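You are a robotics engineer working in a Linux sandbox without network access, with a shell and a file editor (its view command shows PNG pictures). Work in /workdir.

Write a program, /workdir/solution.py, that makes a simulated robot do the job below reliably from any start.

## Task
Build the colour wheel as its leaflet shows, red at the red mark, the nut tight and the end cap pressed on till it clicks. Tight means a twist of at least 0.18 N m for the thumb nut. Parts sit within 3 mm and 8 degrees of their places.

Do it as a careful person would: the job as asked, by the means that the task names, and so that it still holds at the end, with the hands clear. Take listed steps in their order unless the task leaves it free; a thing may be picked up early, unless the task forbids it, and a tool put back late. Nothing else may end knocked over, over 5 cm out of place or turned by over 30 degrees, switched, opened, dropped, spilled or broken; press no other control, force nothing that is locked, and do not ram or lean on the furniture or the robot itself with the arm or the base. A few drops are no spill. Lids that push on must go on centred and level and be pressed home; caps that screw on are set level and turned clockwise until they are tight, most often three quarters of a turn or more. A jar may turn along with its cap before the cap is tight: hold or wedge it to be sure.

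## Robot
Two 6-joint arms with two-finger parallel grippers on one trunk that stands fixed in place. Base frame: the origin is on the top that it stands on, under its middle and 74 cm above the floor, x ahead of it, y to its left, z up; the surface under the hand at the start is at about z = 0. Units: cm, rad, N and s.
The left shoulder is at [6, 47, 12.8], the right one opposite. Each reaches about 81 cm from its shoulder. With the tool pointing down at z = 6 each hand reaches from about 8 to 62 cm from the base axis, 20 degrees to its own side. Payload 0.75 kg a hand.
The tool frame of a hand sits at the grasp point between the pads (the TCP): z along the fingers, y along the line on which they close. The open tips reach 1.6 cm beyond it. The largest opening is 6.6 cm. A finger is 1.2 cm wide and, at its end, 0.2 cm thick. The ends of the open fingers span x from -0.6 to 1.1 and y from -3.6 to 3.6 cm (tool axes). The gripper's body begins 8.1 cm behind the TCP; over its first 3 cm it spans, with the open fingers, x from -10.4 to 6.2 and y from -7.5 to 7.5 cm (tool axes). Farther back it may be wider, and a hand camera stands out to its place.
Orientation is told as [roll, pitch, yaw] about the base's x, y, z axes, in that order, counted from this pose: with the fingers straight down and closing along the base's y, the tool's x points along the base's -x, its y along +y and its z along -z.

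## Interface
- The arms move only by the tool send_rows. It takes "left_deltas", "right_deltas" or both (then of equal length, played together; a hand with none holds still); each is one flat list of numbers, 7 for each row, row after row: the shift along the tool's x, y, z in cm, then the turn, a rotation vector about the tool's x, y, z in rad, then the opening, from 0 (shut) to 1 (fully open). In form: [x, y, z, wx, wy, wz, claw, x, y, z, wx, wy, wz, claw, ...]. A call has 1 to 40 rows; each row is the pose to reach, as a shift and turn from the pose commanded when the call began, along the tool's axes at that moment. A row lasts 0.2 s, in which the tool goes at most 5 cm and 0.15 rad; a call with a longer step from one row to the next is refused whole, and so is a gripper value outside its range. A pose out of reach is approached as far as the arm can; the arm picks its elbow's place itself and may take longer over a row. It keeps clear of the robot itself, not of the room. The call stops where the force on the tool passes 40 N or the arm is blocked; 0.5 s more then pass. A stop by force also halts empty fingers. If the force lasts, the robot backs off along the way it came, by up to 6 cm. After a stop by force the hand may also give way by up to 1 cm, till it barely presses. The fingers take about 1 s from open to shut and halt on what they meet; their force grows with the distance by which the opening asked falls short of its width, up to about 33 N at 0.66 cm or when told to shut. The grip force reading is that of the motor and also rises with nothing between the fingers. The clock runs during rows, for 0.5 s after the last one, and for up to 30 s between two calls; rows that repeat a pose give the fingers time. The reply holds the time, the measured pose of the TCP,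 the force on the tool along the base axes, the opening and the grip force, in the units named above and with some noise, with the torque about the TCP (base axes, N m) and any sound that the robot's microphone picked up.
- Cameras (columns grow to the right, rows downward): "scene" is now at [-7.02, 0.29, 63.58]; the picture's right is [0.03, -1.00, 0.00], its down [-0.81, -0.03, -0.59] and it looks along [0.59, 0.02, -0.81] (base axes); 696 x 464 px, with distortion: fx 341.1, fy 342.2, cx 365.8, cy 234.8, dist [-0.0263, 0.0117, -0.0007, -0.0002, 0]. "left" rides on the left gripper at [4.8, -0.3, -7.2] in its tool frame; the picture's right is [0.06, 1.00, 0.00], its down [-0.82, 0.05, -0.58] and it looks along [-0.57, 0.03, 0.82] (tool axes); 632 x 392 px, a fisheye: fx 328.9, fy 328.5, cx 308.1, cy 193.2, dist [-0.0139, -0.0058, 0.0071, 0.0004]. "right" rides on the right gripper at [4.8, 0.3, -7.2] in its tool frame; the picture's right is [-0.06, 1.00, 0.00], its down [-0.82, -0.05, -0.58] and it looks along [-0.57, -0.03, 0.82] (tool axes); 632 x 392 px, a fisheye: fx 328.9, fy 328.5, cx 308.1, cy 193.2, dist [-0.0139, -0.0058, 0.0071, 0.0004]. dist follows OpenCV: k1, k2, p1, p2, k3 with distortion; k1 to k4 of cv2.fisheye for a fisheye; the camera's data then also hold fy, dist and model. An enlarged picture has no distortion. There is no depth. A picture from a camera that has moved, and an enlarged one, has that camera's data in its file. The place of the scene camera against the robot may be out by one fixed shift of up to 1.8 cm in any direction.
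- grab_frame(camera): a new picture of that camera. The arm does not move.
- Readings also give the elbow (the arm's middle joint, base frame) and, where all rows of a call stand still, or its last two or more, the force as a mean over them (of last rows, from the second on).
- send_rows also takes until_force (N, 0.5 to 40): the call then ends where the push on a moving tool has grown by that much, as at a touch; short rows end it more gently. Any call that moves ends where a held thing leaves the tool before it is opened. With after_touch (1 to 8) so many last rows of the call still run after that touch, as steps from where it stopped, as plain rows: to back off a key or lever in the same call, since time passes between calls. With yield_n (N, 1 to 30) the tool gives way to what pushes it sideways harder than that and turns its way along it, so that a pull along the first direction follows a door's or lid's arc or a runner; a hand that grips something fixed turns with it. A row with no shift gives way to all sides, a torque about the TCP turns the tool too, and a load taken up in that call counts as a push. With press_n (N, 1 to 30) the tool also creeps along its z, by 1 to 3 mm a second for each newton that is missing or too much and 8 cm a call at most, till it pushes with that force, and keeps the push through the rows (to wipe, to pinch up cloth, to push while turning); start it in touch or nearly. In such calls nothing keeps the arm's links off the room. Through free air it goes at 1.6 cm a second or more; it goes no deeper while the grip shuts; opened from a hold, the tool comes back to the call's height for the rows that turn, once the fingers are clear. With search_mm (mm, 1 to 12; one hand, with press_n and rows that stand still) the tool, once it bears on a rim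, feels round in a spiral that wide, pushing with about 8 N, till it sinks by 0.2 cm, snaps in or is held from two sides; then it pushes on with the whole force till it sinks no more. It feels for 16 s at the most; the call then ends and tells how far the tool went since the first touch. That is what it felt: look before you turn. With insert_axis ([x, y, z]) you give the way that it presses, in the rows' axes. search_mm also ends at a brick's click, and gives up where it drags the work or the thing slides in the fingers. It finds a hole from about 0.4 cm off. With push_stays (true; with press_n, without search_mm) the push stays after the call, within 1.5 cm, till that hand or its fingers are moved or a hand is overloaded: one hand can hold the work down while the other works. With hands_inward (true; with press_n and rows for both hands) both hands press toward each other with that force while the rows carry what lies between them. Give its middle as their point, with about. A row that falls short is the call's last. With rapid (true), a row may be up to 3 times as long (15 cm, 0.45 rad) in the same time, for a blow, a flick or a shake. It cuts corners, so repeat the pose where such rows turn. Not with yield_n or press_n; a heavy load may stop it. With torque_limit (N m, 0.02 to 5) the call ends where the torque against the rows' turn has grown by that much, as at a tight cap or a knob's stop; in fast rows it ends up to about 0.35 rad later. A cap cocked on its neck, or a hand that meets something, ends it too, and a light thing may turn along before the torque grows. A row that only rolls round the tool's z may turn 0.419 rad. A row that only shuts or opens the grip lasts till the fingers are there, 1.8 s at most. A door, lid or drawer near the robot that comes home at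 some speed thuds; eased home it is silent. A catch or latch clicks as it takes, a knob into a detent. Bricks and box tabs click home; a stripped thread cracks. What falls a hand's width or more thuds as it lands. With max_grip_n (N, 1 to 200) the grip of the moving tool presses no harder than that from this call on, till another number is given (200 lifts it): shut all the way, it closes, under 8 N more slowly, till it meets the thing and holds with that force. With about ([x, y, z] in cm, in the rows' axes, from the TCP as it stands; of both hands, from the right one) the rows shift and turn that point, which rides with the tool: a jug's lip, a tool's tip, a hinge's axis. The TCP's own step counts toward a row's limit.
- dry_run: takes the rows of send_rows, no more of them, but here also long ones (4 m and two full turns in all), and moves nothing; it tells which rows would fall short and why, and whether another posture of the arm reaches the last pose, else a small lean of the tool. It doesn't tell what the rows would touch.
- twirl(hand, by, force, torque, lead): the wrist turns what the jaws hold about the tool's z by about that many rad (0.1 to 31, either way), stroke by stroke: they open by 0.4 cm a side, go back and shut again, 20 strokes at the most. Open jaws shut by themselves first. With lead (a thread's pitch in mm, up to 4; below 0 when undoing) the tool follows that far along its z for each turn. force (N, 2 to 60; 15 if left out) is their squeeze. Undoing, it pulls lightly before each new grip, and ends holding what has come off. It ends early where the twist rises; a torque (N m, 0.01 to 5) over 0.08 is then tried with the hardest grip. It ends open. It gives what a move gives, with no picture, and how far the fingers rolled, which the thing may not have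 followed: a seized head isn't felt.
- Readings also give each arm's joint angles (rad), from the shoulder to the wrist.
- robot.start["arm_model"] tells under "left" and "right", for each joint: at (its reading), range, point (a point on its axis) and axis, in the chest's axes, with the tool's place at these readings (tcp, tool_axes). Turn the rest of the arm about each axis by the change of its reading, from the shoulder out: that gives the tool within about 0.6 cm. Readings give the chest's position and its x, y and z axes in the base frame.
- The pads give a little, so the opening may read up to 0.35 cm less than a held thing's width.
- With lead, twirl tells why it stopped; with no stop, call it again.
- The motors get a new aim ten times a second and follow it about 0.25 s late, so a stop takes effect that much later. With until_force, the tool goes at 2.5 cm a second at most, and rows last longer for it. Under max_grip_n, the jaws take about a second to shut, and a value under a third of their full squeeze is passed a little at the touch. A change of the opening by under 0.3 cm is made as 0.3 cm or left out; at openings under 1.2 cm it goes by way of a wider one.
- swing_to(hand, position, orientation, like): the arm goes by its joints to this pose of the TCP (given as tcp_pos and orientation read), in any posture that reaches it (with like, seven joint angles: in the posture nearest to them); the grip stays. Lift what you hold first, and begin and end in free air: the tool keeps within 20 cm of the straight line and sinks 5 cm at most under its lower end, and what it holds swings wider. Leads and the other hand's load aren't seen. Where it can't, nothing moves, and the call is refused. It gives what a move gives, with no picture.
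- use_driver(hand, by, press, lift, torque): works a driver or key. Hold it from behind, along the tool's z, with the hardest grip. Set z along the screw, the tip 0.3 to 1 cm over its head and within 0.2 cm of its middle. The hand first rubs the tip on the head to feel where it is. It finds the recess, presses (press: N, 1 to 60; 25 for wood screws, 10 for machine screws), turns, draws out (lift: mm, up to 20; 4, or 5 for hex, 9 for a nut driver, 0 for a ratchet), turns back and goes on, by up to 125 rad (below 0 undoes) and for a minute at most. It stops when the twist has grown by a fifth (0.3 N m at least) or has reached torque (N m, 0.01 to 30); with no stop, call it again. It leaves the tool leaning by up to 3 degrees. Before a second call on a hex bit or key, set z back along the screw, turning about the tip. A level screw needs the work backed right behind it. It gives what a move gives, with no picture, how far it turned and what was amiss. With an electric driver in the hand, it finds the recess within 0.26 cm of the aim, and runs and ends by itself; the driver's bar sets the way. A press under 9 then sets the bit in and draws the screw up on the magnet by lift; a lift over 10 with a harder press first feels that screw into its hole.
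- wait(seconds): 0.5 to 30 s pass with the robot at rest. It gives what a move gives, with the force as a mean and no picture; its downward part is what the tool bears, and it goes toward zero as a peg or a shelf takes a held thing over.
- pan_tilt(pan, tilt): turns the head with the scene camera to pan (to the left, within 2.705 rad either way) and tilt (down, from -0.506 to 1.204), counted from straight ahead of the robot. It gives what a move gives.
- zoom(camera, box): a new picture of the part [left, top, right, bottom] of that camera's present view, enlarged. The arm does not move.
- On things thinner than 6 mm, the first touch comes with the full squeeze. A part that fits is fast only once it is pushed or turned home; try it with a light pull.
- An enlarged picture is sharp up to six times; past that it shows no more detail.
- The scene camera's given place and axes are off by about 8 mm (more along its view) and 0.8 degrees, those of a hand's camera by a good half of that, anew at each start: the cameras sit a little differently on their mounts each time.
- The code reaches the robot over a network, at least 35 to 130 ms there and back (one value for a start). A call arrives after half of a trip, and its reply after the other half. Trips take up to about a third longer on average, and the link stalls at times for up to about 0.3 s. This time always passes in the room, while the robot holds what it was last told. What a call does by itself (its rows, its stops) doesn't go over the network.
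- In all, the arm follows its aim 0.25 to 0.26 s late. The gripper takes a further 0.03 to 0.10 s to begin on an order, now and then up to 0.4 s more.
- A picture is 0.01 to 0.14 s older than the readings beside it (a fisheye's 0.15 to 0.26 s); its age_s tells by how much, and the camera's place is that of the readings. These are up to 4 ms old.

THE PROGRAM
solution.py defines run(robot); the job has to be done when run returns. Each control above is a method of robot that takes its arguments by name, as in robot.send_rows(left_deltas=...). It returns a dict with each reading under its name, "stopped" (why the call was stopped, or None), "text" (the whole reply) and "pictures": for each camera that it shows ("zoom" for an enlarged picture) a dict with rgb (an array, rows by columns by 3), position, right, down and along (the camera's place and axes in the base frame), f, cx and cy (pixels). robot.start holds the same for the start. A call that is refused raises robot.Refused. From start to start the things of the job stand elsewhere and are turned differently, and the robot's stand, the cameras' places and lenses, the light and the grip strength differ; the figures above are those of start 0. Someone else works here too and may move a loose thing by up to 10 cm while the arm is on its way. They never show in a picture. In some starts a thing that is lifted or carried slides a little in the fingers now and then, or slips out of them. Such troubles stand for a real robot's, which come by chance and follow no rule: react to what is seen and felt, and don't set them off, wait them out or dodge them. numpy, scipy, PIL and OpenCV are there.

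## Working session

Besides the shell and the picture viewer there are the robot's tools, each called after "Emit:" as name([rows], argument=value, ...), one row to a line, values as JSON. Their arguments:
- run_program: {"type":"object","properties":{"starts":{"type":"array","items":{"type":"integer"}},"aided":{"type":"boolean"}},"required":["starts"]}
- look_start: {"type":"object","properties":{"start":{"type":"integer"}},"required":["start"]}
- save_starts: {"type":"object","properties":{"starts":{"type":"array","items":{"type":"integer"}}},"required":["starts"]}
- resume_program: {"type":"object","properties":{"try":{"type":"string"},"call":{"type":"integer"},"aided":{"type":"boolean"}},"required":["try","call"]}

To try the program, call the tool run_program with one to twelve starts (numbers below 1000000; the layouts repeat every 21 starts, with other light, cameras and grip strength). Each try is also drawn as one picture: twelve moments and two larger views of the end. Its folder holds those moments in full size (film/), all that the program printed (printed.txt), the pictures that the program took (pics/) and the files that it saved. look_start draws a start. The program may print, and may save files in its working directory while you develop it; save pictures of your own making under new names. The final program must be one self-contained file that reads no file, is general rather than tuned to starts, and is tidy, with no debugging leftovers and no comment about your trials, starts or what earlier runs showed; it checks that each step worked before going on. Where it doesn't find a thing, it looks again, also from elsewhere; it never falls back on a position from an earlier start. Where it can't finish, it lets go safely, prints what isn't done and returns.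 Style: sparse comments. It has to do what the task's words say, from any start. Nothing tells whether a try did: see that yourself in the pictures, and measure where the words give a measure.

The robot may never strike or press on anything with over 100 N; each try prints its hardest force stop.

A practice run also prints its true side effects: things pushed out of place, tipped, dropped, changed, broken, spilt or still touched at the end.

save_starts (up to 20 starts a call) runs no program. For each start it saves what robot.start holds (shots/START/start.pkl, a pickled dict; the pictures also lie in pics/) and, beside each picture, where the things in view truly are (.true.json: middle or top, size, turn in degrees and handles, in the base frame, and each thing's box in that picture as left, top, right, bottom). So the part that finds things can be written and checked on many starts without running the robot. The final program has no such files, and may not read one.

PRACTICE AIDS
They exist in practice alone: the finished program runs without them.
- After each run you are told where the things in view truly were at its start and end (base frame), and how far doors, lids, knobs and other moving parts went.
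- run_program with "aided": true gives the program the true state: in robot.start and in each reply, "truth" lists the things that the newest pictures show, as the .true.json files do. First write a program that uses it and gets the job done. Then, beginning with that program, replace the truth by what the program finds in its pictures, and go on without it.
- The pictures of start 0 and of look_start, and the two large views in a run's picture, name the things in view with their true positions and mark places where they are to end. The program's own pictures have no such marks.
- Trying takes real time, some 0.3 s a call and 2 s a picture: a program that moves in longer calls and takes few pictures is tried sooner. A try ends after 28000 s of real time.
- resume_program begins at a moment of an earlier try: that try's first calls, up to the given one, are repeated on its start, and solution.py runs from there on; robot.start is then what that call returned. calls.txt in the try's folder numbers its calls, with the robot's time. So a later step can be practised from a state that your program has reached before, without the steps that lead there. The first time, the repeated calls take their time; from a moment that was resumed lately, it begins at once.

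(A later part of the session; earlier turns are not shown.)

```bash
cd /workdir/dev; cat src/d_find.py src/g_run.py; cat src/e_arm.py
```

```text
# ---------------------------------------------------------------- finding things

def find_wheel(view, guess, reach, fitted=()):
    """The pose of the wheel in the camera's frame, sought by its pale rim within reach of a guess."""
    scale = 0.25
    grid, top, seen = view.top_view(guess, (0, 0), (reach + 14, reach + 14), 0, scale)
    pale = np.log(top[..., 2] + 10)
    pale[~seen] = pale[seen].mean()
    r = np.hypot(*np.mgrid[-52:53, -52:53]) * scale
    face, around = (r < RIM) & (r > (9.6 if fitted else -1)), (r > RIM) & (r < 13)
    score = cv2.matchTemplate(pale, (face / face.sum() - around / around.sum()).astype(np.float32), cv2.TM_CCORR)
    i, j = np.unravel_index(score.argmax(), score.shape)
    angles = np.arange(180) * PI / 90

    def marked(T):
        """For each turn of the wheel, how much of the red mark shows where it belongs, or may be hidden there."""
        uv = view.project(apply(T, polar(np.linspace(9.4, 10.8, 6)[:, None], angles)))
        rim = view.sample(uv)
        red = tones(rim, np.median(rim[2:4], (0, 1)))[..., 1] > 0.6
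        red = np.maximum(red, 0.35 * (view.level_at(view.levels, uv) > 0))
        return uniform_filter1d(np.minimum(2 * red.mean(0), 1), 21, mode="wrap")

    def refine(T):
        T, share, count = view.fit_wheel(T, fitted, (1, 1, 1, 0.05, 0.05, 0.08), (30, 15, 8, 4, 3, 2))
        as_guessed = abs(yaw_of(inv(guess) @ T)) < 0.2
        fits.append((share * count * (0.5 + marked(T)[0]) * (1.3 if as_guessed else 1), T, share))
        return T

    fits = []
    for turn in (0, 0.3, -0.3):
        T = refine(guess @ pose(*grid[i + 52, j + 52], rz=turn))
        refine(T @ pose(rz=angles[marked(T).argmax()]))
        _, T, share = max(fits, key=first)
        if share > 0.7:
            break
    return T, share


def tones(rgb, white):
    """Log lightness, redness and blueness against the wheel's bare face."""
    c = np.log((rgb + 8) / (white + 8))
    return np.stack([c.mean(-1), c[..., 0] - c[..., 1], c[..., 2] - c[..., 1]], -1)


def likeness(tone, part, shadow):
    """1 where a tone fits a part's colour, which a shadow may darken by the given amount."""
    colour, leeway = part.colour, {HUB: 2, COLLAR: 1.5}.get(part.shape, 1)
    light, shiny = tone[..., 0] - colour[0], part.shape is COLLAR or part.shape is CAP and part.upset
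    light = np.where(light < 0, np.minimum(light + shadow, 0), light * (0.4 if shiny else 1))
    hue = np.array(colour[1:])
    strength = np.clip(tone[..., 1:] @ hue / (hue @ hue), 0.7, 1.2)
    off = norm(tone[..., 1:] - strength[..., None] * hue, axis=-1)
    like = np.exp(-0.5 * ((light / (0.22 + 0.3 * norm(hue))) ** 2 + (off / (0.09 + 0.08 * norm(hue))) ** 2) / leeway ** 2)
    return np.maximum(like, 0.4 * (part.shape is COLLAR))  # steel mirrors what is around it


def grain(image, floor):
    """The direction of the edges at each pixel as a vector of the doubled angle, shorter where they are faint."""
    x, y = np.gradient(np.atleast_3d(image), axis=(0, 1))
    return np.dstack([(x * x - y * y).sum(-1), 2 * (x * y).sum(-1)]) / ((x * x + y * y).sum(-1, keepdims=True) + floor ** 2)


def stencils(shape, T, slant, scale):
    """Filters for the face of a shape against its surroundings, its holes and its outline, as they show at z = 0."""
    half = int((shape.size + 0.9 + tipped(T) * shape.height) / scale)
    face, holes = np.zeros((2, 2 * half + 1, 2 * half + 1), np.uint8)

    def cells(points):
        points = apply(T, points)
        return np.rint(((points - points[:, 2:] * slant)[:, 1::-1] / scale + half) * 8).astype(np.int32)

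    near, _, face_on = shape.faces(apply(inv(T), 40 * slant))
    cv2.fillPoly(face, [cv2.convexHull(cells(shape.solid)) if tipped(T) else cells(shape.outline + (0, 0, near))], 1, shift=3)
    for x, y in shape.holes if face_on else ():
        cv2.fillPoly(holes, [cells(ring(0.8 * shape.bore, 12, (x, y, near))[:, :3])], 1, shift=3)
    outline = grain(cv2.GaussianBlur(np.float32(face > holes), (0, 0), 0.7), 0.3)
    around = cv2.distanceTransform(1 - face, cv2.DIST_L2, 3) * scale
    band = (around > 0.1) & (around < 0.8)
    face = cv2.erode(face, np.ones((3, 3), np.uint8)) > cv2.dilate(holes, np.ones((3, 3), np.uint8))
    face, band, holes = (np.float32(cells / max(cells.sum(), 1)) for cells in (face, band, holes))
    by_face, by_holes = (0.1, 1.0) if shape is HUB else (0.8, 0.9)  # the hub has the colour of the board
    return np.dstack([by_face * (face - 0.6 * band), by_holes * (holes - 2 * face) * holes.any(),
                      outline / norm(outline, axis=-1).sum()]).astype(np.float32)


def bare_face(view, T):
    uv = view.project(apply(T, polar(np.array([[6.3], [8.5], [10]]), np.arange(60) * PI / 30)))
    return np.median(view.sample(uv)[view.level_at(view.levels, uv) == 0], 0)


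def candidates(view, part, attitude, centre, half, foot, scale, count):
    """Likely places of a part in an attitude around centre, with their scores, the best first."""
    shape = part.shape
    middle = apply(attitude, shape.solid.mean(0) if tipped(attitude) else (0, 0, shape.height))[2]
    z = foot + (CAP_TOP / 2 if shape is CAP else middle)
    slant = (view.pose[:3, 3] - (*centre, z)) / (view.pose[2, 3] - z)
    grid, top, seen = view.top_view(inv(view.pose), centre, np.add(half, shape.size + 1), z, scale / 2)
    lines = grain(cv2.GaussianBlur(np.log(top + 20), (0, 0), 0.7), 0.04) * seen[..., None]
    grid, seen, top, lines = grid[::2, ::2], seen[::2, ::2], *(cv2.GaussianBlur(x, (0, 0), 1.0)[::2, ::2] for x in (top, lines))
    tone = tones(top, view.white).astype(np.float32)
    like = (likeness(tone, part, view.shadow + 0.3 * tipped(attitude)) * seen).astype(np.float32)
    plug = cv2.getStructuringElement(cv2.MORPH_ELLIPSE, (int(1.3 / scale) | 1,) * 2)
    dark = np.clip(cv2.morphologyEx(tone[..., 0].copy(), cv2.MORPH_BLACKHAT, plug) / 0.7, 0, 1)
    dark *= cv2.morphologyEx(like, cv2.MORPH_CLOSE, plug)
    cues = np.dstack([like, dark, lines]).astype(np.float32)
    best, best_yaw = np.full(like.shape, -1.0), np.zeros(like.shape)
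    yaws = np.arange(0, 2 * PI if tipped(attitude) else max(shape.spin, 0.01), 4 * scale / max(shape.size, shape.height))
    for yaw in yaws if like.max() > 0.3 else []:
        stencil = stencils(shape, pose(z=-middle, rz=yaw) @ attitude, slant, scale)
        score = fftconvolve(cues, stencil[::-1, ::-1], "same", (0, 1)).sum(-1)
        best_yaw[score > best] = yaw
        best = np.maximum(best, score)
    best[(abs(grid[..., :2] - centre) > half).any(-1)] = -1
    found = []
    while len(found) < count and best.max() > 0.15:
        i = np.unravel_index(best.argmax(), best.shape)
        found.append((best[i], pose(*grid[i][:2], foot, rz=best_yaw[i])))
        best[norm(grid - grid[i], axis=-1) < 2] = -1
    return found


def colour_match(view, part, T):
    """How well a part that lies at T in the camera's frame shows its colour."""
    shape, lying = part.shape, tipped(view.pose @ T)
    uv = view.project(apply(T, np.multiply.outer((0.68, 0.85), shape.outline) + (0, 0, shape.height / (1 + lying))))
    seen = view.level_at(view.levels, uv) == 0
    like = likeness(tones(view.sample(uv), view.white), part, view.shadow + 0.3 * lying)
    return like[seen].sum() / max(seen.sum(), seen.size / 2) * (mouth_match(view, T) if shape is CAP else 1)


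def mouth_match(view, T):
    """Less than 1 where the near end of a cap at T shows a dark mouth that it shouldn't, or none where it should."""
    eye = inv(T)[:3, 3]
    uv = view.project(apply(T, polar(np.array([[0.15], [0.58]]), np.arange(12) * PI / 6, CAP.height * (eye[2] > 0))))
    inner, outer = view.sample(uv).mean((1, 2)) + 5
    dark = np.interp(inner / outer, (0.5, 0.75), (1, 0))
    return 1 - 0.7 * abs(dark - (eye[2] < 0)) * (abs(eye[2]) > 0.25 * norm(eye))


def measure(view, part, guess, sigma):
    """Refines a rough pose of a part. Returns how well it fits, and the pose."""
    span = int(np.clip(view.f[0] / norm((guess - view.pose)[:3, 3]) * (0.8 + sigma), 7, 30))
    spans = [s for s in (span, span // 2) if s > 6] + [5, 3, 2]
    sigma = 0.4, 0.4, 0.1 + 2 * sigma, sigma, sigma, 0.12
    T, share, _ = view.fit_shape(part.shape, inv(view.pose) @ guess, sigma, spans, guess[:3, :3])
    return share * colour_match(view, part, T) ** 0.5 * part.odds(guess), view.pose @ T


def rests(view, shape, T, table):
    """Ways in which a shape may rest, with their uncertainty, if it shows where it would at T."""
    eye, top = view.pose[:3, 3], apply(T, (0, 0, shape.height))
    above = top[2] - apply(T, shape.solid)[:, 2].min()
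    low, high, slope = table.support(shape, T)
    ways = [(foot, 0) for foot in np.linspace(low, high, 2 * max(1, round(high - low)) + 1)[1::2]]
    ways += [(low + 0.5 * (high - low), steep) for steep in (1, 1.7) if high > low and not tipped(T)]
    for foot, steep in ways:
        centre = eye + (top - eye) * (foot + above - eye[2]) / (top[2] - eye[2])
        tilt = pose(*centre, *np.clip(steep * np.cross(slope, (0, 0, 1)), -0.7, 0.7))
        yield tilt @ pose(*-top) @ T, 0.2 if high > low else 0.02 + 0.04 * tipped(T)


def measure_near(view, part, attitude, place, scale, table):
    """The fits of a part in an attitude near a rough place."""
    shape, fits = part.shape, []
    flips = 8 if shape is CAP and tipped(attitude) else 2 if shape.spin > PI or tipped(attitude) and shape is NUT else 1
    for _, place in candidates(view, part, attitude, place[:2, 3], (1.3, 1.3), place[2, 3], scale, 1):
        for flip in np.arange(flips) * 2 * PI / flips:
            fits += [measure(view, part, *rest) for rest in rests(view, shape, place @ pose(rz=flip) @ attitude, table)]
    return [(fit * (1 if shape is CAP else open_face(view, T)), T) for fit, T in fits if table.bears(apply(T, shape.solid))]


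def open_face(view, T):
    """Less than 1 where a part at T shows edge on, as any two parallel lines might."""
    ray = (view.pose - T)[:3, 3]
    return np.interp(abs(ray @ T[:3, 2]) / norm(ray), (0.1, 0.3), (0.65, 1))


def locate(views, part, table, guess=None):
    """The best fitting pose of a part in any of some (view, centre, half size, height), and how well it fits."""
    coarse, attitudes = min(0.4, part.shape.width / 8), list(part.shape.attitudes())[:None if part.upset else 1]
    fits = [(0.0, None)] + [measure(view, part, guess, 0.1 if tipped(guess) else 0.02 + tilt_of(guess) / 2)
                            for view, *_ in views if guess is not None]
    for looks in attitudes[:2]:
        rough = [(score * part.odds(place), view, place) for view, centre, half, foot in views if max(map(first, fits)) < 0.8
                 for score, place in candidates(view, part, looks, centre, half, foot, coarse, 5) if table.bears(place[:3, 3])]
        rough.sort(key=lambda item: -item[0])
        for (rank, (score, view, place)), attitude in itertools.product(enumerate(rough[:12]), attitudes):
            if max(map(first, fits)) < (0.9 if rank < 5 and score > 0.6 * rough[0][0] else 0.55):
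                fits += measure_near(view, part, attitude, place, coarse / 2.5, table)
    return max(fits, key=first)
def run(robot):
    builder = Builder(robot)
    try:
        builder.prepare()
        for part in builder.parts:
            builder.assemble(part)
            print(f"Fitted: {part.name}")
        builder.park(builder.active)
    except builder.setback as trouble:
        print(f"Giving up: {trouble}")
        builder.withdraw()
    missing = [part.name for part in builder.parts if part not in builder.placed]
    print("Not done: " + ", ".join(missing) if missing
          else f"Done: the nut held a twist of {builder.twist:.2f} N m and the end cap clicked.")
# ---------------------------------------------------------------- arms

JOINTS = [0, 1, 3, 4, 5, 6]
WAIST, ROLL, ELBOW = 1.31, 2.85, 9.5
STIFFNESS = np.array([280, 280, 280, 60, 60, 30])
SAG = np.array([0, -0.005, -0.028, 0, 0, 0])


class Arm:
    """One arm, steered by its joints so that their offsets, sag and friction can be allowed for."""

    def __init__(self, robot, side):
        self.robot, self.side = robot, side
        start = robot.start
        model, chest = start["arm_model"][side], frame(start["chest axes"], start["chest position"])
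        self.zero, self.range = np.take(model["at"], JOINTS), np.take(model["range"], JOINTS, 0)
        self.points = apply(chest, np.take(model["point"], JOINTS, 0))
        self.axes = np.take(model["axis"], JOINTS, 0) @ chest[:3, :3].T
        self.axes /= norm(self.axes, axis=1, keepdims=True)
        self.twists = np.zeros((6, 4, 4))
        self.twists[:, :3, :3] = np.cross(np.eye(3), self.axes[:, None])
        self.twists[:, :3, 3] = np.cross(self.points, self.axes)
        self.tool_at_zero = chest @ frame(model["tool_axes"], model["tcp"])
        self.shoulder, elbow, wrist = self.points[[1, 2, 4]]
        self.wrist, self.mirror = apply(inv(self.tool_at_zero), wrist), -np.sign(self.shoulder[1])
        self.stretch = norm(elbow - self.shoulder) + norm(wrist - elbow)
        self.q, self.slack, self.claw, self.snapped = self.zero, np.zeros(6), 1.0, False
        self.read(start)
        self.stated_mount = inv(self.forward(self.q)) @ View(start["pictures"][side]).stated
        self.base, self.offsets, self.mount = np.eye(4), np.zeros(6), self.stated_mount
        self.white, self.setbacks = None, []

    def chain(self, q):
        turn = (q - self.zero)[:, None, None]
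        links = np.eye(4) + np.sin(turn) * self.twists + (1 - np.cos(turn)) * (self.twists @ self.twists)
        return np.array(list(itertools.accumulate(links, np.matmul)))

    def forward(self, q):
        return self.chain(q)[-1] @ self.tool_at_zero

    def jacobian(self, q):
        chain = self.chain(q)
        T = chain[-1] @ self.tool_at_zero
        axes = (chain[:, :3, :3] @ self.axes[..., None])[..., 0]
        points = (chain[:, :3, :3] @ self.points[..., None])[..., 0] + chain[:, :3, 3]
        return T, np.c_[np.cross(axes, T[:3, 3] - points), axes].T

    def inverse(self, goal, q):
        for _ in range(20):
            T, J = self.jacobian(q)
            error = np.r_[goal[:3, 3] - T[:3, 3], cv2.Rodrigues(goal[:3, :3] @ T[:3, :3].T)[0].ravel()]
            step = np.linalg.solve(J, error)
            q = q + step / max(1, 2 * abs(step).max())
            if abs(step).max() < 1e-4:
                break
        return q

    def tool_at(self, q):
        return self.base @ self.forward(q + self.offsets)

    @property
    def tool(self):
        return self.tool_at(self.q)

    def posture(self, T):
        """For poses of the tool: spare reach, the waist's turn inward, the elbow's way outward, wrist pitch and roll."""
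        T = inv(self.base) @ T
        wrist = T[..., :3, :3] @ self.wrist + T[..., :3, 3] - self.shoulder
        distance, heading = norm(wrist, axis=-1), np.arctan2(wrist[..., 1], wrist[..., 0])
        rise, bend = np.arcsin(wrist[..., 2] / distance), np.arccos(np.minimum(distance / self.stretch, 1))
        forearm, y, z = polar(np.cos(rise - bend), heading, np.sin(rise - bend)), T[..., :3, 1], T[..., :3, 2]
        hinge, waist = np.cross(forearm, z), self.mirror * heading
        roll = self.mirror * np.arctan2((np.cross(hinge, y) * z).sum(-1), (hinge * y).sum(-1)) - self.offsets[5]
        elbow = -self.stretch / 2 * np.cos(rise + bend) * np.sin(waist)
        return self.stretch - distance, waist, elbow, np.arccos((forearm * z).sum(-1)), roll

    def strain(self, T):
        """How near the arm is to its limits, and to poses where it has failed; infinite beyond its limits."""
        spare, waist, elbow, pitch, roll = self.posture(T)
        rooms = np.array([(spare - 0.6) / 5, (WAIST - waist) * 10, 2 * (ELBOW - elbow),
                          (self.range[4, 1] - 0.08 - pitch) * 10, (self.range[5, 1] - 0.08 - abs(roll)) * 3])
        strain = np.where((rooms > 0).all(0), (1 / (0.18 + abs(rooms))).sum(0), np.inf)
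        return strain + sum(weight * np.maximum(0, 1 - apart(T, failed) / 2) for failed, weight in self.setbacks)

    def berth(self, T, width):
        """For poses of the tool: how far the hand is from where the robot would halt it before its own mount."""
        points = np.vstack([PALM, *(finger_hull(side, width)[[0, 4, 8, 11, 23]].reshape(-1, 3) for side in (-1, 1))])
        points = apply(inv(self.base) @ T, points) - self.shoulder * (1, 1, 0)
        return norm(points - np.clip(points, (-10, -2.9, -10), (4.6, 2.9, 6.2)), axis=-1).min(-1) - 7.15

    def joints(self, T):
        """The joint readings at which the tool truly is at T, or None if it can't get there."""
        spare, waist, elbow, pitch, roll = self.posture(T)
        if spare < 0.25 or waist > WAIST + 0.025 or elbow > ELBOW + 0.7:
            return None
        q = self.inverse(inv(self.base) @ T, np.array([waist, 0.2, 1.3, 0, pitch, roll])) - self.offsets
        return q if (q > self.range[:, 0] + 0.01).all() and (q < self.range[:, 1] - 0.01).all() else None

    def need(self, T):
        q = self.joints(T)
        if q is None:
            raise Trouble(f"the {self.side} hand can't reach its goal")
        return q

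    def read(self, reply):
        T = pose(*reply[self.side + "_tcp_pos"])
        T[:3, :3] = Rotation.from_euler("xyz", reply[self.side + "_orientation"]).as_matrix()
        self.q = self.inverse(T @ DOWN, np.take(reply[self.side + "_joint angles"], JOINTS))
        self.width, self.squeeze, self.reply = reply[self.side + "_width"], reply[self.side + "_grip_force"], reply
        self.snapped |= any(sound in str(reply.get("heard")) for sound in ("snap", "click"))

    def friction(self, q):
        """How far the command has to lead each joint before it moves."""
        reach = norm(self.forward(q)[:2, 3] - self.shoulder[:2])
        return np.array([3.5, 1.5 + 0.21 * reach, 8, 3, 3, 4]) / 1000

    def rows(self, path):
        """The rows for a list of joint positions, with the last one and the lead of its command."""
        origin, rows, last, lead = inv(self.forward(self.q + SAG + self.slack)), [], self.q, self.slack
        row = np.zeros(6)
        for q in path:
            turning = abs(q - last) > 3e-4
            lead, last = np.where(turning, self.friction(q) * np.sign(q - last), lead), np.where(turning, q, last)
            turn, row = row[3:], unpose(origin @ self.forward(last + SAG + lead))
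            if norm(row[3:] - turn) > PI:
                row[3:] *= 1 - 2 * PI / norm(row[3:])
            rows += [*row, self.claw]
        return {self.side + "_deltas": [float(x) for x in rows]}, last, lead

    def send(self, path, free=True, **options):
        """Plays a list of joint positions. With free, nothing but friction holds the arm back."""
        for begin in range(0, len(path), 40):
            before = self.q
            rows, last, lead = self.rows(path[begin:begin + 40])
            self.read(self.robot.send_rows(**rows, **options))
            if self.reply["stopped"] or "out of reach" in self.reply["text"]:
                self.slack = -SAG
                if "left the tool" in self.reply["text"]:
                    raise Trouble(f"a part slipped out of the {self.side} hand")
                return False
            self.slack, band = last + lead - self.q, self.friction(self.q)
            if free:
                moved = (abs(self.q - before) > 1.5e-3) & (last != before)
                self.slack = np.where(moved, band * np.sign(lead), np.clip(self.slack, -band, band))
        return True

    def route(self, goals, pace=1.0):
        """Joint positions on the way through some poses."""
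        path, last = [], self.q
        for q in map(self.need, goals):
            way = self.jacobian((q + last) / 2)[1] @ (q - last)
            count = int(max(norm(way[:3]) / 2.6, norm(way[3:]) / 0.1, abs(q - last).max() / 0.1) / pace + 1 + 1 / pace)
            share = np.linspace(0, 1, count + 1)[1:, None]
            path += [*(last + (q - last) * (share - 0.04 * np.sin(2 * PI * share))), q]
            last = q
        return path

    def allows(self, *goals):
        """Whether the arm keeps clear of the robot itself on the way through some poses."""
        return "short" not in self.robot.dry_run(**self.rows(self.route(goals, 3)[:40])[0])["text"]

    def swing(self, *goals):
        if not self.send(self.route(goals)):
            raise Trouble(f"the {self.side} hand was stopped on its way")

    def glide(self, goal, stride=0.5, free=True, **options):
        """Goes to a pose in a straight line."""
        start = self.tool
        way = unpose(inv(start) @ goal)
        count = int(max(norm(way[:3]) / stride, norm(way[3:]) / 0.08)) + 1
        path = [self.need(start @ pose(*way * k / count)) for k in range(1, count + 1)]
        return self.send(path + path[-1:], free, **options)

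    def miss(self, goal, point=(0, 0, 0)):
        return apply(goal, point) - apply(self.tool, point)

    def settle(self, goal, across, height, point=(0, 0, 0), tries=5):
        """Brings a point of the tool close to its goal, at last with the wrist, which sticks least."""
        for _ in range(tries):
            miss, turn = self.miss(goal, point), unpose(inv(self.tool) @ goal)[3:]
            note("  miss", miss, np.degrees(turn))
            coarse = abs(miss[2]) > height or norm(turn) > 0.02 or norm(miss[:2]) > 0.3
            if not coarse and norm(miss[:2]) < across:
                return True
            step = self.need(goal) - self.q
            if norm(miss) > 1.5 or norm(turn) > 0.07:
                self.glide(goal)
                continue
            if coarse:
                step[abs(step) < 1.2e-3] = 0
            else:
                step = self.nod(point, miss) + np.eye(6)[5] * step[5] * (abs(step[5]) > 4e-3)
            self.send([self.q + step] * 3)
        return False

    def nod(self, point, shift):
        """The turn of the wrist that shifts a point of the tool sideways."""
        J = np.array([apply(self.tool_at(self.q + e * 1e-4), point) - apply(self.tool, point) for e in np.eye(6)[3:5]]).T / 1e-4
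        return np.r_[0, 0, 0, np.linalg.solve(J[:2], shift[:2]), 0]

    def rise(self, height):
        """Goes straight up, as far as the arm can."""
        goals = [raised(self.tool, z) for z in np.arange(height, 0.2, -0.5)]
        goal = next((T for T in goals if self.joints(T) is not None), self.tool)
        for _ in range(4):
            if self.miss(goal)[2] > 0.6:
                self.glide(goal, 0.8)

    def bear(self, force):
        """Pushes straight down with about that force, without leaning the tool."""
        step = self.jacobian(self.q)[1][2] / 100 / STIFFNESS * -force
        self.send([self.q + step * share for share in (0.25, 0.5, 0.75, 1, 1, 1)], False)

    def ease(self):
        self.bear(0.5)

    def search(self, force, width):
        """Feels for a hole in a spiral; True if the held thing sank into it."""
        down = -(self.base @ self.forward(self.q + SAG + self.slack))[2, :3]
        if not self.send([self.q] * 2, False, press_n=force, search_mm=width, insert_axis=[float(x) for x in down]):
            return True
        rows = [float(x) for k in range(1, 8) for x in (*0.2 * k * down, 0, 0, 0, self.claw)]
        self.read(self.robot.send_rows(**{self.side + "_deltas": rows}, until_force=1))  # a stop resets the command
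        self.slack = -SAG
        return False

    @property
    def rolled(self):
        return self.mirror * self.q[5]

    def roll(self, to, step, **options):
        """Turns the wrist alone, to an angle counted clockwise from its middle. False if it was stopped."""
        whole = np.clip(to, -ROLL, ROLL) - self.rolled
        for by in [whole / 2] * 2 if abs(whole) > 3 else [whole]:
            turns = [*np.linspace(0, by, int(abs(by) / step) + 2)[1:], by, by]
            rows = [x for turn in turns for x in (0, 0, 0, 0, 0, float(turn), self.claw)]
            self.read(self.robot.send_rows(**{self.side + "_deltas": rows}, **options))
            if self.reply["stopped"]:
                self.slack = -SAG
                return False
        return True

    @property
    def push(self):
        return self.reply[self.side + "_ft_force"][2]

    @property
    def twist(self):
        return self.reply[self.side + "_wrist_torque"][2]

    def jaws(self, width):
        self.claw = float(np.clip(width / FULL_OPEN, 0, 1))
        self.send([self.q] * 2, False)

    def look(self):
        """A picture from the hand's camera, with the fingers masked."""
        time.sleep(0.3)  # the picture is older than the readings
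        view = View(self.robot.grab_frame(camera=self.side)["pictures"][self.side])
        view.mount = self.mount @ inv(self.forward(self.q) @ self.stated_mount) @ view.stated
        view.pose, view.white = self.tool @ view.mount, self.white
        view.cover_fingers(inv(view.mount), self.width)
        return view

    def calibrate(self, sightings, fingers=None):
        """Fits the base, the joints' offsets and the camera's mount to sightings of the wheel."""
        def unpack(x):
            return pose(*x[:6]) @ base, x[6:12], pose(*x[12:]) @ self.stated_mount

        def errors(x):
            base, offsets, mount = unpack(x)
            seen = [unpose(base @ self.forward(q + offsets) @ mount @ T) / (0.04, 0.04, 0.05, 0.002, 0.002, 0.002)
                    for q, T in sightings]
            prior = np.r_[x[3:5] / 0.005, offsets / (0.005, 0.007, 0.007, 0.04, 0.03, 0.03), x[12:15] / 0.6, x[15:] / 0.007]
            if fingers is not None:
                prior = np.r_[prior, (mount[:3, 3] - fingers) / 0.03]
            return np.r_[np.ravel(seen), prior]

        base = pose(*self.base[:3, 3], rz=yaw_of(self.base))
        fit = least_squares(errors, np.zeros(18), loss="soft_l1", f_scale=2, x_scale="jac")
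        self.base, self.offsets, self.mount = unpack(fit.x)
```

```bash
cd /workdir/dev; cat n.sh r.sh; ls ../runs | tail -30; grep -h "pressed" ../runs/042*/printed.txt ../runs/039*/printed.txt | cut -c1-160
```

```text
#!/bin/bash
awk -v a=$2 -v b=$3 '{n=substr($1,2)+0; if (n>=a && n<=b) print}' ../runs/$1/notes.txt | grep -v -E "stops so far|hardest press|${4:-zzzz}" | cut -c1-210
#!/bin/bash
for d in "$@"; do echo "== $d"; grep -E "TROUBLE|STOP|refused|tight|pressed|heard|Error|None [0-9.-]+$" $d/notes.txt | grep -v -E "it sank|torque grew" | cut -c1-170; echo "searches: $(grep -c 'first touch' $d/notes.txt)"; done
039_start42
039_start46
039_start47
039_start50
039_start55
039_start58
040_start20
040_start43
040_start44
040_start45
040_start48
040_start49
040_start51
040_start52
040_start53
040_start54
041_start58
042_start118
042_start119
042_start120
042_start121
042_start122
042_start123
042_start124
042_start125
042_start126
042_start127
042_start128
042_start129
043_start124
```

```bash
cd /workdir/dev; for d in ../runs/042* ../runs/039* ../runs/03[0-8]*; do [ -f $d/notes.txt ] && grep -h "pressed" $d/notes.txt | sed "s|^|$(basename $d) |" | cut -c1-170; done | tail -90
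```

```text
042_start118 #733 pressed [ 0.2  -0.18  0.04 -0.11  0.04  0.21] [3.5, 5.7, 15.0] 0.0
042_start119 #711 pressed [-0.07  0.02 -0.04  0.1  -0.11 -0.22] [2.6, 2.7, 16.6] 0.0
042_start120 #791 pressed [-0.38 -0.51  0.09  0.36 -0.12  0.41] [-2.1, -7.8, 9.9] 0.0
042_start120 #792 pressed [-0.43 -0.6   0.15  0.24  0.23  0.56] [2.5, 0.7, 21.7] 0.0
042_start120 #793 pressed [-0.41 -0.63  0.18  0.12  0.45  0.55] [-3.5, -7.9, 24.0] 0.0
042_start120 #794 pressed [-0.44 -0.64  0.21  0.01  0.79  0.52] [-0.1, -3.6, 32.8] 0.0
042_start120 #808 pressed [-0.06  0.06 -0.07 -0.34  0.19  0.12] [-2.6, -4.3, 15.3] 0.0
042_start121 #692 pressed [-0.33  0.05 -0.02  0.02 -0.54  0.14] [-0.1, 1.6, 13.0] 0.0
042_start122 #756 pressed [ 0.11 -0.02 -0.05  0.24 -0.45 -0.44] [2.7, 4.1, 12.2] 0.0
042_start123 #742 pressed [ 0.04 -0.03 -0.04  0.04 -0.3   0.57] [2.4, 0.6, 14.4] 0.0
042_start125 #739 pressed [-0.17 -0.05 -0.04 -0.03 -0.04 -0.12] [-2.0, -6.0, 15.1] 0.0
042_start126 #715 pressed [-0.1   0.04 -0.01  0.04 -0.17 -0.22] [2.2, -5.3, 17.5] 0.0
042_start127 #718 pressed [-0.07 -0.08  0.02 -0.11 -0.11 -0.07] [0.0, 1.7, 12.0] 0.0
042_start128 #824 pressed [ 0.12  0.07 -0.02 -0.87 -0.34  0.27] [1.1, 1.0, 14.4] 0.0
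042_start129 #807 pressed [-0.25  0.01 -0.02  0.7   0.14  0.36] [-1.3, -3.6, 14.2] 0.0
039_start42 #768 pressed [ 0.05 -0.06 -0.04  0.19 -0.04 -0.08] [-4.1, -5.6, 11.3] 0.0
039_start46 #704 pressed [ 0.08  0.07 -0.02  0.05  0.04  0.32] [-3.1, 6.9, 14.5] 0.0
039_start47 #702 pressed [-0.06 -0.08 -0.05  0.21  0.01 -0.16] [-0.1, -2.1, 13.2] 0.0
039_start50 #672 pressed [-0.19 -0.1   0.02  0.26  0.37 -0.17] [0.4, 1.3, 16.7] 0.0
039_start55 #794 pressed [-0.06  0.03  0.03  0.38 -0.26 -0.07] [3.1, -7.1, 16.7] 0.0
039_start58 #761 pressed [-0.01 -0.09 -0.03 -0.2   0.12  0.03] [-2.2, -4.4, 12.9] 0.0
031_start22 #722 pressed [ 0.14  0.09 -0.04 -0.17 -0.21 -0.43] [1.8, 2.8, 13.2] 0.0
031_start24 #690 pressed [-0.06  0.19 -0.18 -0.36  0.03 -0.07] [-3.5, -5.1, 11.6] 0.0
031_start28 #716 pressed [-0.01 -0.09  0.    0.09  0.18 -0.1 ] [-1.1, 0.7, 14.3] 0.0
031_start34 #596 pressed [ 0.05 -0.16  0.03  0.23  0.22 -0.03] [-2.9, 3.1, 13.5] 0.0
031_start40 #679 pressed [-0.22  0.07 -0.04 -0.36 -0.01  0.51] [-0.9, -4.4, 13.1] 0.0
036_start37 #1076 pressed [-0.16  0.04 -0.03 -0.05 -0.06 -0.2 ] [-2.3, -3.3, 11.3] 0.0
037_start37 #1164 pressed [-0.09  0.07 -0.16 -0.2  -0.38 -0.01] [-1.7, -4.2, 14.6] 0.0
038_start37 #1167 pressed [-0.17  0.1  -0.15 -0.48 -0.54  0.03] [0.6, -1.7, 14.0] 0.0
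038_start37 #1168 pressed [-0.17  0.1  -0.15 -0.6  -0.6   0.15] [3.6, 4.6, 25.0] 0.0
038_start37 #1169 pressed [-0.16  0.09 -0.14 -0.6  -0.49  0.14] [-2.1, -5.9, 24.0] 0.0
038_start37 #1170 pressed [-0.15  0.09 -0.14 -0.65 -0.72  0.16] [3.9, 3.7, 36.3] 0.0
```

```bash
cd /workdir/dev; cat src/a_geom.py src/b_shapes.py src/b_zparts.py
```

```text
"""Builds the colour wheel. Lengths are in cm, angles in rad.

The working frame is the wheel's: origin at the foot of the post, x toward the red mark, z up.
"""
import copy
import functools
import itertools
import time
from types import SimpleNamespace

import cv2
import numpy as np
from numpy.linalg import inv, norm
from scipy.ndimage import gaussian_filter1d, maximum_filter1d, uniform_filter1d
from scipy.optimize import least_squares
from scipy.signal import fftconvolve
from scipy.sparse.csgraph import dijkstra
from scipy.spatial.transform import Rotation

PI = np.pi
BOARD, TABLE, BOARD_SIZE = -1.8, -2.7, (33.2, 84.5)
RIM, POST_TOP, POST_RADIUS, PEG_TOP, CAP_TOP = 10.72, 8.3, 0.4, 1.0, 1.5
TIP, PAD_X, FULL_OPEN = 1.6, 0.3, 6.6
DOWN = np.diag([-1.0, 1.0, -1.0, 1.0])


class Trouble(Exception):
    """A step did not work out."""


# ---------------------------------------------------------------- geometry

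def pose(x=0.0, y=0.0, z=0.0, rx=0.0, ry=0.0, rz=0.0):
    T = np.eye(4)
    T[:3, :3] = cv2.Rodrigues(np.array([rx, ry, rz], float))[0]
    T[:3, 3] = x, y, z
    return T


def unpose(T):
    return np.r_[T[:3, 3], Rotation.from_matrix(T[:3, :3]).as_rotvec()]


def frame(axes, origin):
    T = np.eye(4)
    T[:3, :3] = Rotation.from_matrix(np.array(axes, float).T).as_matrix()
    T[:3, 3] = origin
    return T


def apply(T, points):
    if T.ndim > 2:
        return points @ T[..., :3, :3].swapaxes(-1, -2) + T[..., None, :3, 3]
    return np.asarray(points) @ T[:3, :3].T + T[:3, 3]


def polar(r, angle, z=0.0):
    r, angle, z = np.broadcast_arrays(r, angle, z)
    return np.stack([r * np.cos(angle), r * np.sin(angle), z], -1).astype(float)


def yaw_of(T):
    return np.arctan2(T[1, 0] - T[0, 1], T[0, 0] + T[1, 1])


def tilt_of(T):
    return np.arccos(np.clip(T[2, 2], -1, 1))


def tipped(T):
    return tilt_of(T) > 0.9


def apart(A, B, axes=3):
    """How far poses are apart, with their turn counted as a length."""
    return norm((A - B)[..., :axes, 3], axis=-1) + 4 * norm((A - B)[..., :3, :3], axis=(-2, -1))


def first(items):
    return items[0]


def raised(T, height):
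    return pose(z=height) @ T


def at_height(T, z):
    return raised(T, z - T[2, 3])


def line(a, b, spacing):
    count = max(2, round(norm(np.subtract(b, a)) / spacing))
    return np.linspace(a, b, count + 1)[:-1]


def arc(radius, start, end, spacing):
    count = max(12, round(abs(end - start) * radius / spacing))
    return polar(radius, np.linspace(start, end, count + 1)[:-1])


# ---------------------------------------------------------------- shapes

STEP, LINE, DOUBLE_LINE = 0, 1, 2


def edges(points, tangents, kind=STEP, level=0.0, weight=1.0):
    """Rows of x, y, z, tangent, kind, the level above which things hide the edge, and weight."""
    rows = np.empty((len(points), 9))
    rows[:, :3], rows[:, 3:6], rows[:, 6:] = points, tangents, (kind, level, weight)
    return rows


def ring(radius, count, centre=(0, 0, 0), **more):
    angle = np.arange(count) * 2 * PI / count
    return edges(polar(radius, angle) + centre, polar(1, angle + PI / 2), **more)


def moved(T, rows):
    return np.c_[apply(T, rows[:, :3]), rows[:, 3:6] @ T[:3, :3].T, rows[:, 6:]]


class Shape:
    """An outline with round holes, extruded from z = foot to z = height and gripped across y."""

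    def __init__(self, outline, height, width, depth, holes=(), bore=0.0, foot=0.0, spin=0.0):
        self.outline, self.height, self.width, self.depth, self.foot = outline, height, width, depth, foot
        self.holes, self.bore, self.spin, self.faint = holes, bore, spin, 0.05
        self.sides, self.tilts = [PI / 2], [PI / 2]
        self.size, self.solid = norm(outline, axis=1).max(), np.vstack([outline, outline + (0, 0, height)])
        self.turns = np.array([pose(rz=a) for a in np.arange(0, 2 * PI - 0.01, spin or PI / 12)])
        self.reversed = pose(z=height, ry=PI)

    def attitudes(self):
        """The poses in which it rests, centred on the origin: upright, then on each of its sides."""
        yield np.eye(4)
        for side, tilt in itertools.product(self.sides, self.tilts):
            T = pose(rx=-tilt) @ pose(rz=PI / 2 - side)
            points = apply(T, self.solid)
            yield pose(*-points.mean(0)[:2], -points[:, 2].min()) @ T

    def faces(self, eye):
        """The heights of the face that is nearer to an eye and of the other one, and whether the first shows."""
        near, far = sorted((self.height, self.foot), key=lambda z: abs(z - eye[2]))
        return near, far, not self.foot <= eye[2] <= self.height

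    def edges(self, view, T, level=1.0, weight=1.0):
        """The edges that a camera sees when the shape lies at T in its frame."""
        eye = inv(T)[:3, 3]
        near, far, face_on = self.faces(eye)
        chord = np.roll(self.outline, -1, 0) - self.outline
        along = chord / norm(chord, axis=1, keepdims=True)
        middle = self.outline + chord / 2
        facing = ((eye - middle) * np.cross(along, (0, 0, 1))).sum(1) > 0
        top, foot = middle + (0, 0, near), middle + (0, 0, far)
        uv, normal = view.normals(T, top, along)
        distinct = abs(((view.project(apply(T, foot)) - uv) * normal).sum(1)) > 5
        rows = [edges(top, along, STEP, level, weight)[np.where(facing, distinct, face_on)],
                edges(foot, along, STEP, level - 0.5, weight)[facing]]
        convex = np.cross(np.roll(along, 1, 0), along)[:, 2] > 0
        for corner in self.outline[convex & (facing != np.roll(facing, 1))]:
            side = line((0, 0, self.foot), (0, 0, self.height), 0.25)[1:]
            rows.append(edges(corner + side, (0, 0, 1), STEP, level, weight))
        rows += [ring(self.bore, 16, (x, y, near), level=level, weight=weight) for x, y in self.holes if face_on]
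        return np.vstack(rows)


class Dome(Shape):
    """A cup, open below and bevelled above, so dark that little but its silhouette and its mouth show."""

    def __init__(self, radius, height, depth, bore, crown, top):
        super().__init__(disc(radius, height).outline, height, 2 * radius, depth, bore=bore)
        self.rings = np.array([self.outline * r / radius + (0, 0, z) for r, z in ((radius, 0), (radius, height), (crown, top))])
        self.solid, self.tilts = self.rings.reshape(-1, 3), [PI / 2, PI - np.arctan2(top - height, radius - crown), PI]

    def edges(self, view, T, level=1.0, weight=1.0):
        eye, rings = inv(T)[:3, 3], self.rings
        along, slants = np.cross((0, 0, 2 / self.width), self.outline), np.diff(rings, axis=0)
        walls = (np.cross(along, slants) * (eye - rings[:2])).sum(-1) > 0
        facing = np.vstack([[eye[2] < 0] * len(along), walls, [eye[2] > rings[2, 0, 2]] * len(along)])
        rows = [edges(rings[k], along)[(facing[k] != facing[k + 1]) | facing[k] * (k == 1)] for k in range(3)]
        for k, i in np.argwhere(walls != np.roll(walls, 1, 1)):
            rows.append(edges(line(rings[k, i], rings[k + 1, i], 0.15)[1:], slants[k, i] / norm(slants[k, i])))
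        rows = np.vstack(rows + [ring(self.bore, 20)] * bool(eye[2] < -0.2 * norm(eye)))
        return edges(rows[:, :3], rows[:, 3:6], STEP, level, weight)


def sector(inner, outer, half, height, depth, hole, gap):
    """A block of a ring; its y axis points away from the wheel's middle."""
    a, b = half - gap / outer, half - gap / inner
    outline = np.vstack([arc(outer, -a, a, 0.25), line(polar(outer, a), polar(inner, b), 0.25),
                         arc(inner, b, -b, 0.25), line(polar(inner, -b), polar(outer, -a), 0.25)])
    radius = (inner + outer) / 2
    shape = Shape(apply(pose(y=-radius, rz=PI / 2), outline), height, outer - inner, depth,
                  [(side * hole[1], hole[0] - radius) for side in (-1, 1)], 0.34, spin=2 * PI)
    shape.radius, shape.sides = radius, [PI / 2, -PI / 2, -half]
    return shape


def disc(radius, height, depth=0.0, bore=0.0, foot=0.0):
    outline = polar(radius, np.arange(48) * 2 * PI / 48)
    return Shape(outline, height, 2 * radius, depth, [(0, 0)] if bore else [], bore, foot)


def needle(half, shoulder, width, height, depth, bore):
    corners = [(half, 0, 0), (shoulder, width / 2, 0), (-shoulder, width / 2, 0)]
    corners = np.vstack([corners, np.negative(corners)])
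    outline = np.vstack([line(a, b, 0.3) for a, b in zip(corners, np.roll(corners, -1, 0))])
    return Shape(outline, height, width, depth, [(0, 0)], bore, spin=PI)


COLOUR_BLOCK = sector(5.5, 9.39, PI / 8, 1.5, 1.15, (7.265, 1.6), 0.07)
SHADE_BLOCK = sector(2.23, 5.29, PI / 4, 2.7, 1.0, (3.48, 1.4), 0.07)
HUB = disc(1.75, 3.8, 1.0, 0.45)
HUB.faint = 0.025
POINTER = needle(7.8, 5.8, 1.8, 0.8, 0.62, 0.45)
COLLAR = disc(1.1, 0.8, 0.62, 0.45)
NUT = disc(1.5, 1.4, 1.0, 0.425, foot=0.5)
CAP = Dome(0.745, 1.15, 0.8, 0.4, 0.42, CAP_TOP)
NUT.reversed = CAP.reversed = np.eye(4)
WHEEL = disc(RIM, PEG_TOP)
MOUNT, SHOULDER, FOOT = disc(11.2, 1.0), disc(7.0, 9.0), disc(5.6, 1.0)
POST = disc(POST_RADIUS, POST_TOP - 0.1)


def wheel_print():
    rows = [ring(2.19, 24, kind=LINE), ring(5.32, 60, kind=DOUBLE_LINE), ring(9.3, 100, kind=LINE), ring(RIM, 100)]
    for count, inner, outer in ((8, 5.7, 9.1), (4, 2.5, 5.1)):
        for angle in (np.arange(count) + 0.5) * 2 * PI / count:
            rows.append(edges(line(polar(inner, angle), polar(outer, angle), 0.3), polar(1, angle), LINE))
    for angle in (-MARK, MARK):
        rows.append(edges(line(polar(9.6, angle), polar(10.6, angle), 0.15), polar(1, angle)))
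    return np.vstack(rows)


@functools.cache
def finger_hull(side, width):
    """Four corners at each of many sections through a finger, in the tool's frame."""
    section = [(0.55, 0.0, 0.2, TIP), (2.3, 0.4, 2.3, -3.7), (2.8, 0.5, 2.6, -5.6)]
    rings = [[(PAD_X + sx * x, side * (width / 2 + y), z) for sx in (-1, 1) for y in (near, far)]
             for x, near, far, z in section]
    return np.vstack([np.linspace(a, b, 12) for a, b in zip(rings, rings[1:])])


def finger_edges(width):
    rows = []
    for side in (-1, 1):
        corner = np.array([-0.18, side * width / 2, TIP])
        for way in ((0.9, 0, 0), (-0.8, side * 0.215, -2.5)):
            rows.append(edges(np.linspace(corner, corner + way, 14)[1:], way / norm(way)))
    return np.vstack(rows)


def gripper_body():
    """Points on the outside of the gripper's body and its camera, in the tool's frame."""
    boxes = [((-10.4, -7.5, -11.1), (6.2, 7.5, -8.1)), ((2.5, -2.5, -9.0), (7.5, 2.5, -6.3))]
    return np.array([point for low, high in boxes for point in itertools.product(
        *(np.linspace(a, b, int((b - a) / 2) + 2) for a, b in zip(low, high)))])


MARK = np.radians(21.0)
PRINT = wheel_print()
BODY = gripper_body()
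SHUT_TIPS = np.vstack([np.linspace(*finger_hull(side, 0)[[0, 11]], 60).reshape(-1, 3) for side in (-1, 1)])
PALM = np.array([(x, side * y, z) for x, y, z in ((6.6, 1.5, -11.9), (0, 8, -8.9), (-4, 7, -10.3)) for side in (-1, 1)])


# ---------------------------------------------------------------- parts and grips

LEANS = (0, 0.2, -0.2, 0.35, -0.35, 0.45, -0.45, 0.55, -0.55, -0.62)
BARE_HAND = SimpleNamespace(tool=np.eye(4), turns=np.eye(4)[None], opening=0.0)


class Grip:
    """A way to hold a shape: the tool's pose in the shape's frame.

    The rough ones only serve to bring a part from an awkward place to a better one.
    """

    def __init__(self, shape, flip, lean, roll, along):
        self.width, self.opening, self.turns, self.rest = shape.width, shape.width + 1.2, shape.turns, np.eye(4)
        self.cost = lean_cost(lean) + 40 * abs(roll) + 8 * abs(along)
        self.rough, self.shut = any((roll, along, abs(lean) > 0.4)), self
        self.unfit = 60 * (lean != 0 and shape in (SHADE_BLOCK, COLLAR))
        depth = shape.depth - abs(roll) * shape.width / 2
        beyond = (depth / 2 - 0.5 * abs(np.sin(lean))) / np.cos(lean)
        at = pose(y=-shape.radius) @ pose(rz=along) @ pose(y=shape.radius) if along else np.eye(4)
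        self.tool = (at @ pose(z=shape.height - depth / 2, rz=flip) @ pose(rx=roll) @ pose(ry=lean) @ DOWN
                     @ pose(-PAD_X, 0, beyond - TIP))


class Righting:
    """A way to hold a shape that has tipped over, and the tilt at which it is let go to fall upright."""
    rough = True

    def __init__(self, shape, width, point, lean, twist, depth, tilt):
        self.width, self.opening, self.turns, self.cost = width, width + 1.2, shape.turns, 25 * ((tilt > 1) + int(tilt > 2))
        heading = pose(rz=np.arctan2(point[1], point[0]))
        self.tool = pose(*point) @ heading @ pose(ry=lean) @ pose(rz=twist) @ DOWN @ pose(-PAD_X, 0, depth - TIP)
        pivot = heading @ pose(apply(inv(heading), shape.outline)[:, 0].min())
        rest = pivot @ pose(ry=-tilt) @ inv(pivot)
        self.rest, self.shut = raised(rest, -apply(rest, shape.solid)[:, 2].min()), self

    def askew(self, roll):
        """The same grip begun with a slanted hand; the shape tilts to the jaws as they shut."""
        grip = copy.copy(self)
        grip.tool = self.tool @ pose(z=TIP, rx=roll) @ pose(z=-TIP)
        grip.opening, grip.cost = self.opening + abs(roll), self.cost + 20 * abs(roll)
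        return grip


class Push:
    """A way to shove a shape with the shut fingertips: where the tool begins and how it shifts."""
    GAP, opening = 0.9, 0.0

    def __init__(self, shape, point, way, result, yaw, lean):
        self.result, self.cost = result, lean_cost(lean) + 0.3 * norm(way)
        tool = pose(rz=yaw) @ pose(ry=lean) @ DOWN
        x, y, z = apply(tool, SHUT_TIPS).T
        low, inner = z < z.min() + max(shape.height - 0.7, 0.3), np.sign(np.cross(point, way)[2])
        back = pose(-x[low].max() - self.GAP, -inner * (inner * y[low]).max(), 0.4 - z.min())
        self.tool = pose(*point, rz=np.arctan2(way[1], way[0])) @ back @ tool
        self.shift = pose(*way * (1 + self.GAP / norm(way)))


def lean_cost(lean):
    return 8 * abs(lean) + 12 * lean ** 2


@functools.cache
def grips(shape):
    flips = (0, PI) if shape.spin > PI else (0,)
    alongs = (0, 0.22, -0.22) if shape is COLOUR_BLOCK else (0,)
    rolls = [roll for roll in (0, 0.1, -0.1, 0.18, -0.18) if abs(roll) * shape.width < shape.depth - 0.4]
    return [Grip(shape, *how) for how in itertools.product(flips, LEANS, rolls, alongs)]


@functools.cache
def rightings(shape):
    """Grips by the two faces and, for round shapes, across them. Some just move a shape, or right it part of the way."""
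    height = CAP_TOP if shape is CAP else shape.height
    tilt = min(np.arctan2(shape.width, height) - 0.2, 0.8)
    points = shape.outline[::len(shape.outline) // 20 if shape.spin else len(shape.outline)] + (0, 0, height / 2)
    found = [Righting(shape, height, point, PI / 2, twist, min(1.2, 0.65 * shape.width), tilt)
             for point, twist, tilt in itertools.product(points, (PI / 2, -PI / 2), (tilt, PI / 2))]
    if shape.spin:
        found += [grip.askew(roll) for grip in found for roll in (0.25, -0.25, 0.45, -0.45)]
    else:
        found += [Righting(shape, shape.width, (0, 0, max(0.6 * height, height - 1.2)), lean, twist, 0.4, tilt)
                  for lean, twist in itertools.product((1.0, 1.15, 1.3), (0, PI))]
        found += [Righting(shape, shape.width, (0, 0, share * height), rest + lean, twist, 0.4, rest) for share, rest, lean, twist
                  in itertools.product((0.25, 0.5), shape.tilts[:2], (-0.3, 0, 0.25, 0.5), (0, PI))]
    return found


@functools.cache
def strokes(shape):
    """For each stroke that shoves a shape without slipping: the pushes with all turns and leans of the tool."""
    stances = list(itertools.product(np.arange(16) * PI / 8, (0, 0.25, -0.25, 0.45, -0.45, 0.58, -0.58, -0.68)))
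    chord = np.roll(shape.outline, -1, 0) - shape.outline
    inward = np.cross((0, 0, 1), chord / norm(chord, axis=1, keepdims=True))
    smooth = np.flatnonzero((np.roll(inward, 2, 0) * np.roll(inward, -3, 0)).sum(1) > 0.7)
    found = []
    for i, slant in itertools.product(smooth[::len(smooth) // 14], (-0.4, 0, 0.4)):
        step, result = apply(pose(rz=slant), 0.25 * inward[i]), np.eye(4)
        lever = np.cross((0, 0, 1), shape.outline[i])
        for count in range(1, 25):
            local = step @ result[:3, :3]
            if local @ inward[i] < 0.75 * norm(step):
                break
            turn = lever @ local / (0.45 * shape.size ** 2 + lever @ lever)
            result = result @ pose(*(local - turn * lever), rz=turn)
            if count in (10, 16, 24):
                found.append([Push(shape, shape.outline[i], count * step, result, *stance) for stance in stances])
    return found


class Part:
    def __init__(self, name, shape, colour, seat):
        self.name, self.shape, self.colour, self.seat = name, shape, colour, seat
        self.top = seat[2, 3] + shape.height
        self.lies, self.last, self.missed, self.upset = None, None, [], False

    def odds(self, T):
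        """A part that was lost is seldom far from where it was last."""
        return 1.0 if self.last is None else np.interp(norm((T - self.last)[:2, 3]), (12, 24), (1, 0.6))


def leaflet():
    """The parts in the order of the leaflet, with their colours (see tones) and their seats."""
    colours = dict(red=(-0.69, 0.86, 0.04), orange=(-0.74, 0.53, -0.87), yellow=(-0.2, 0.1, -0.85),
                   green=(-0.52, -0.46, -0.54), teal=(-0.67, -0.96, 0.07), blue=(-0.47, -0.31, 0.58),
                   purple=(-0.72, 0.39, 0.8), pink=(-0.03, 0.52, 0.37))
    shades = dict(white=(0.22, -0.03, 0.07), grey=(-0.49, -0.04, 0.07), black=(-1.05, -0.01, 0.08),
                  brown=(-0.86, 0.31, -0.21))
    parts = []
    for shape, names in ((COLOUR_BLOCK, colours), (SHADE_BLOCK, shades)):
        for k, (name, colour) in enumerate(names.items()):
            seat = pose(rz=-2 * PI * k / len(names)) @ pose(shape.radius, rz=-PI / 2)
            parts.append(Part(name + " block", shape, colour, seat))
    z = 0.0
    for name, shape, colour in (("hub", HUB, (-0.2, 0.15, -0.24)), ("pointer", POINTER, (-1.08, -0.02, 0.06)),
                                ("collar", COLLAR, (-0.3, 0.0, 0.03)), ("thumb nut", NUT, (-0.82, 0.21, -0.9))):
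        parts.append(Part(name, shape, colour, pose(z=z)))
        z += shape.height
    return parts + [Part("end cap", CAP, (-1.2, -0.01, 0.06), pose(z=POST_TOP + 0.5 - CAP_TOP))]
```

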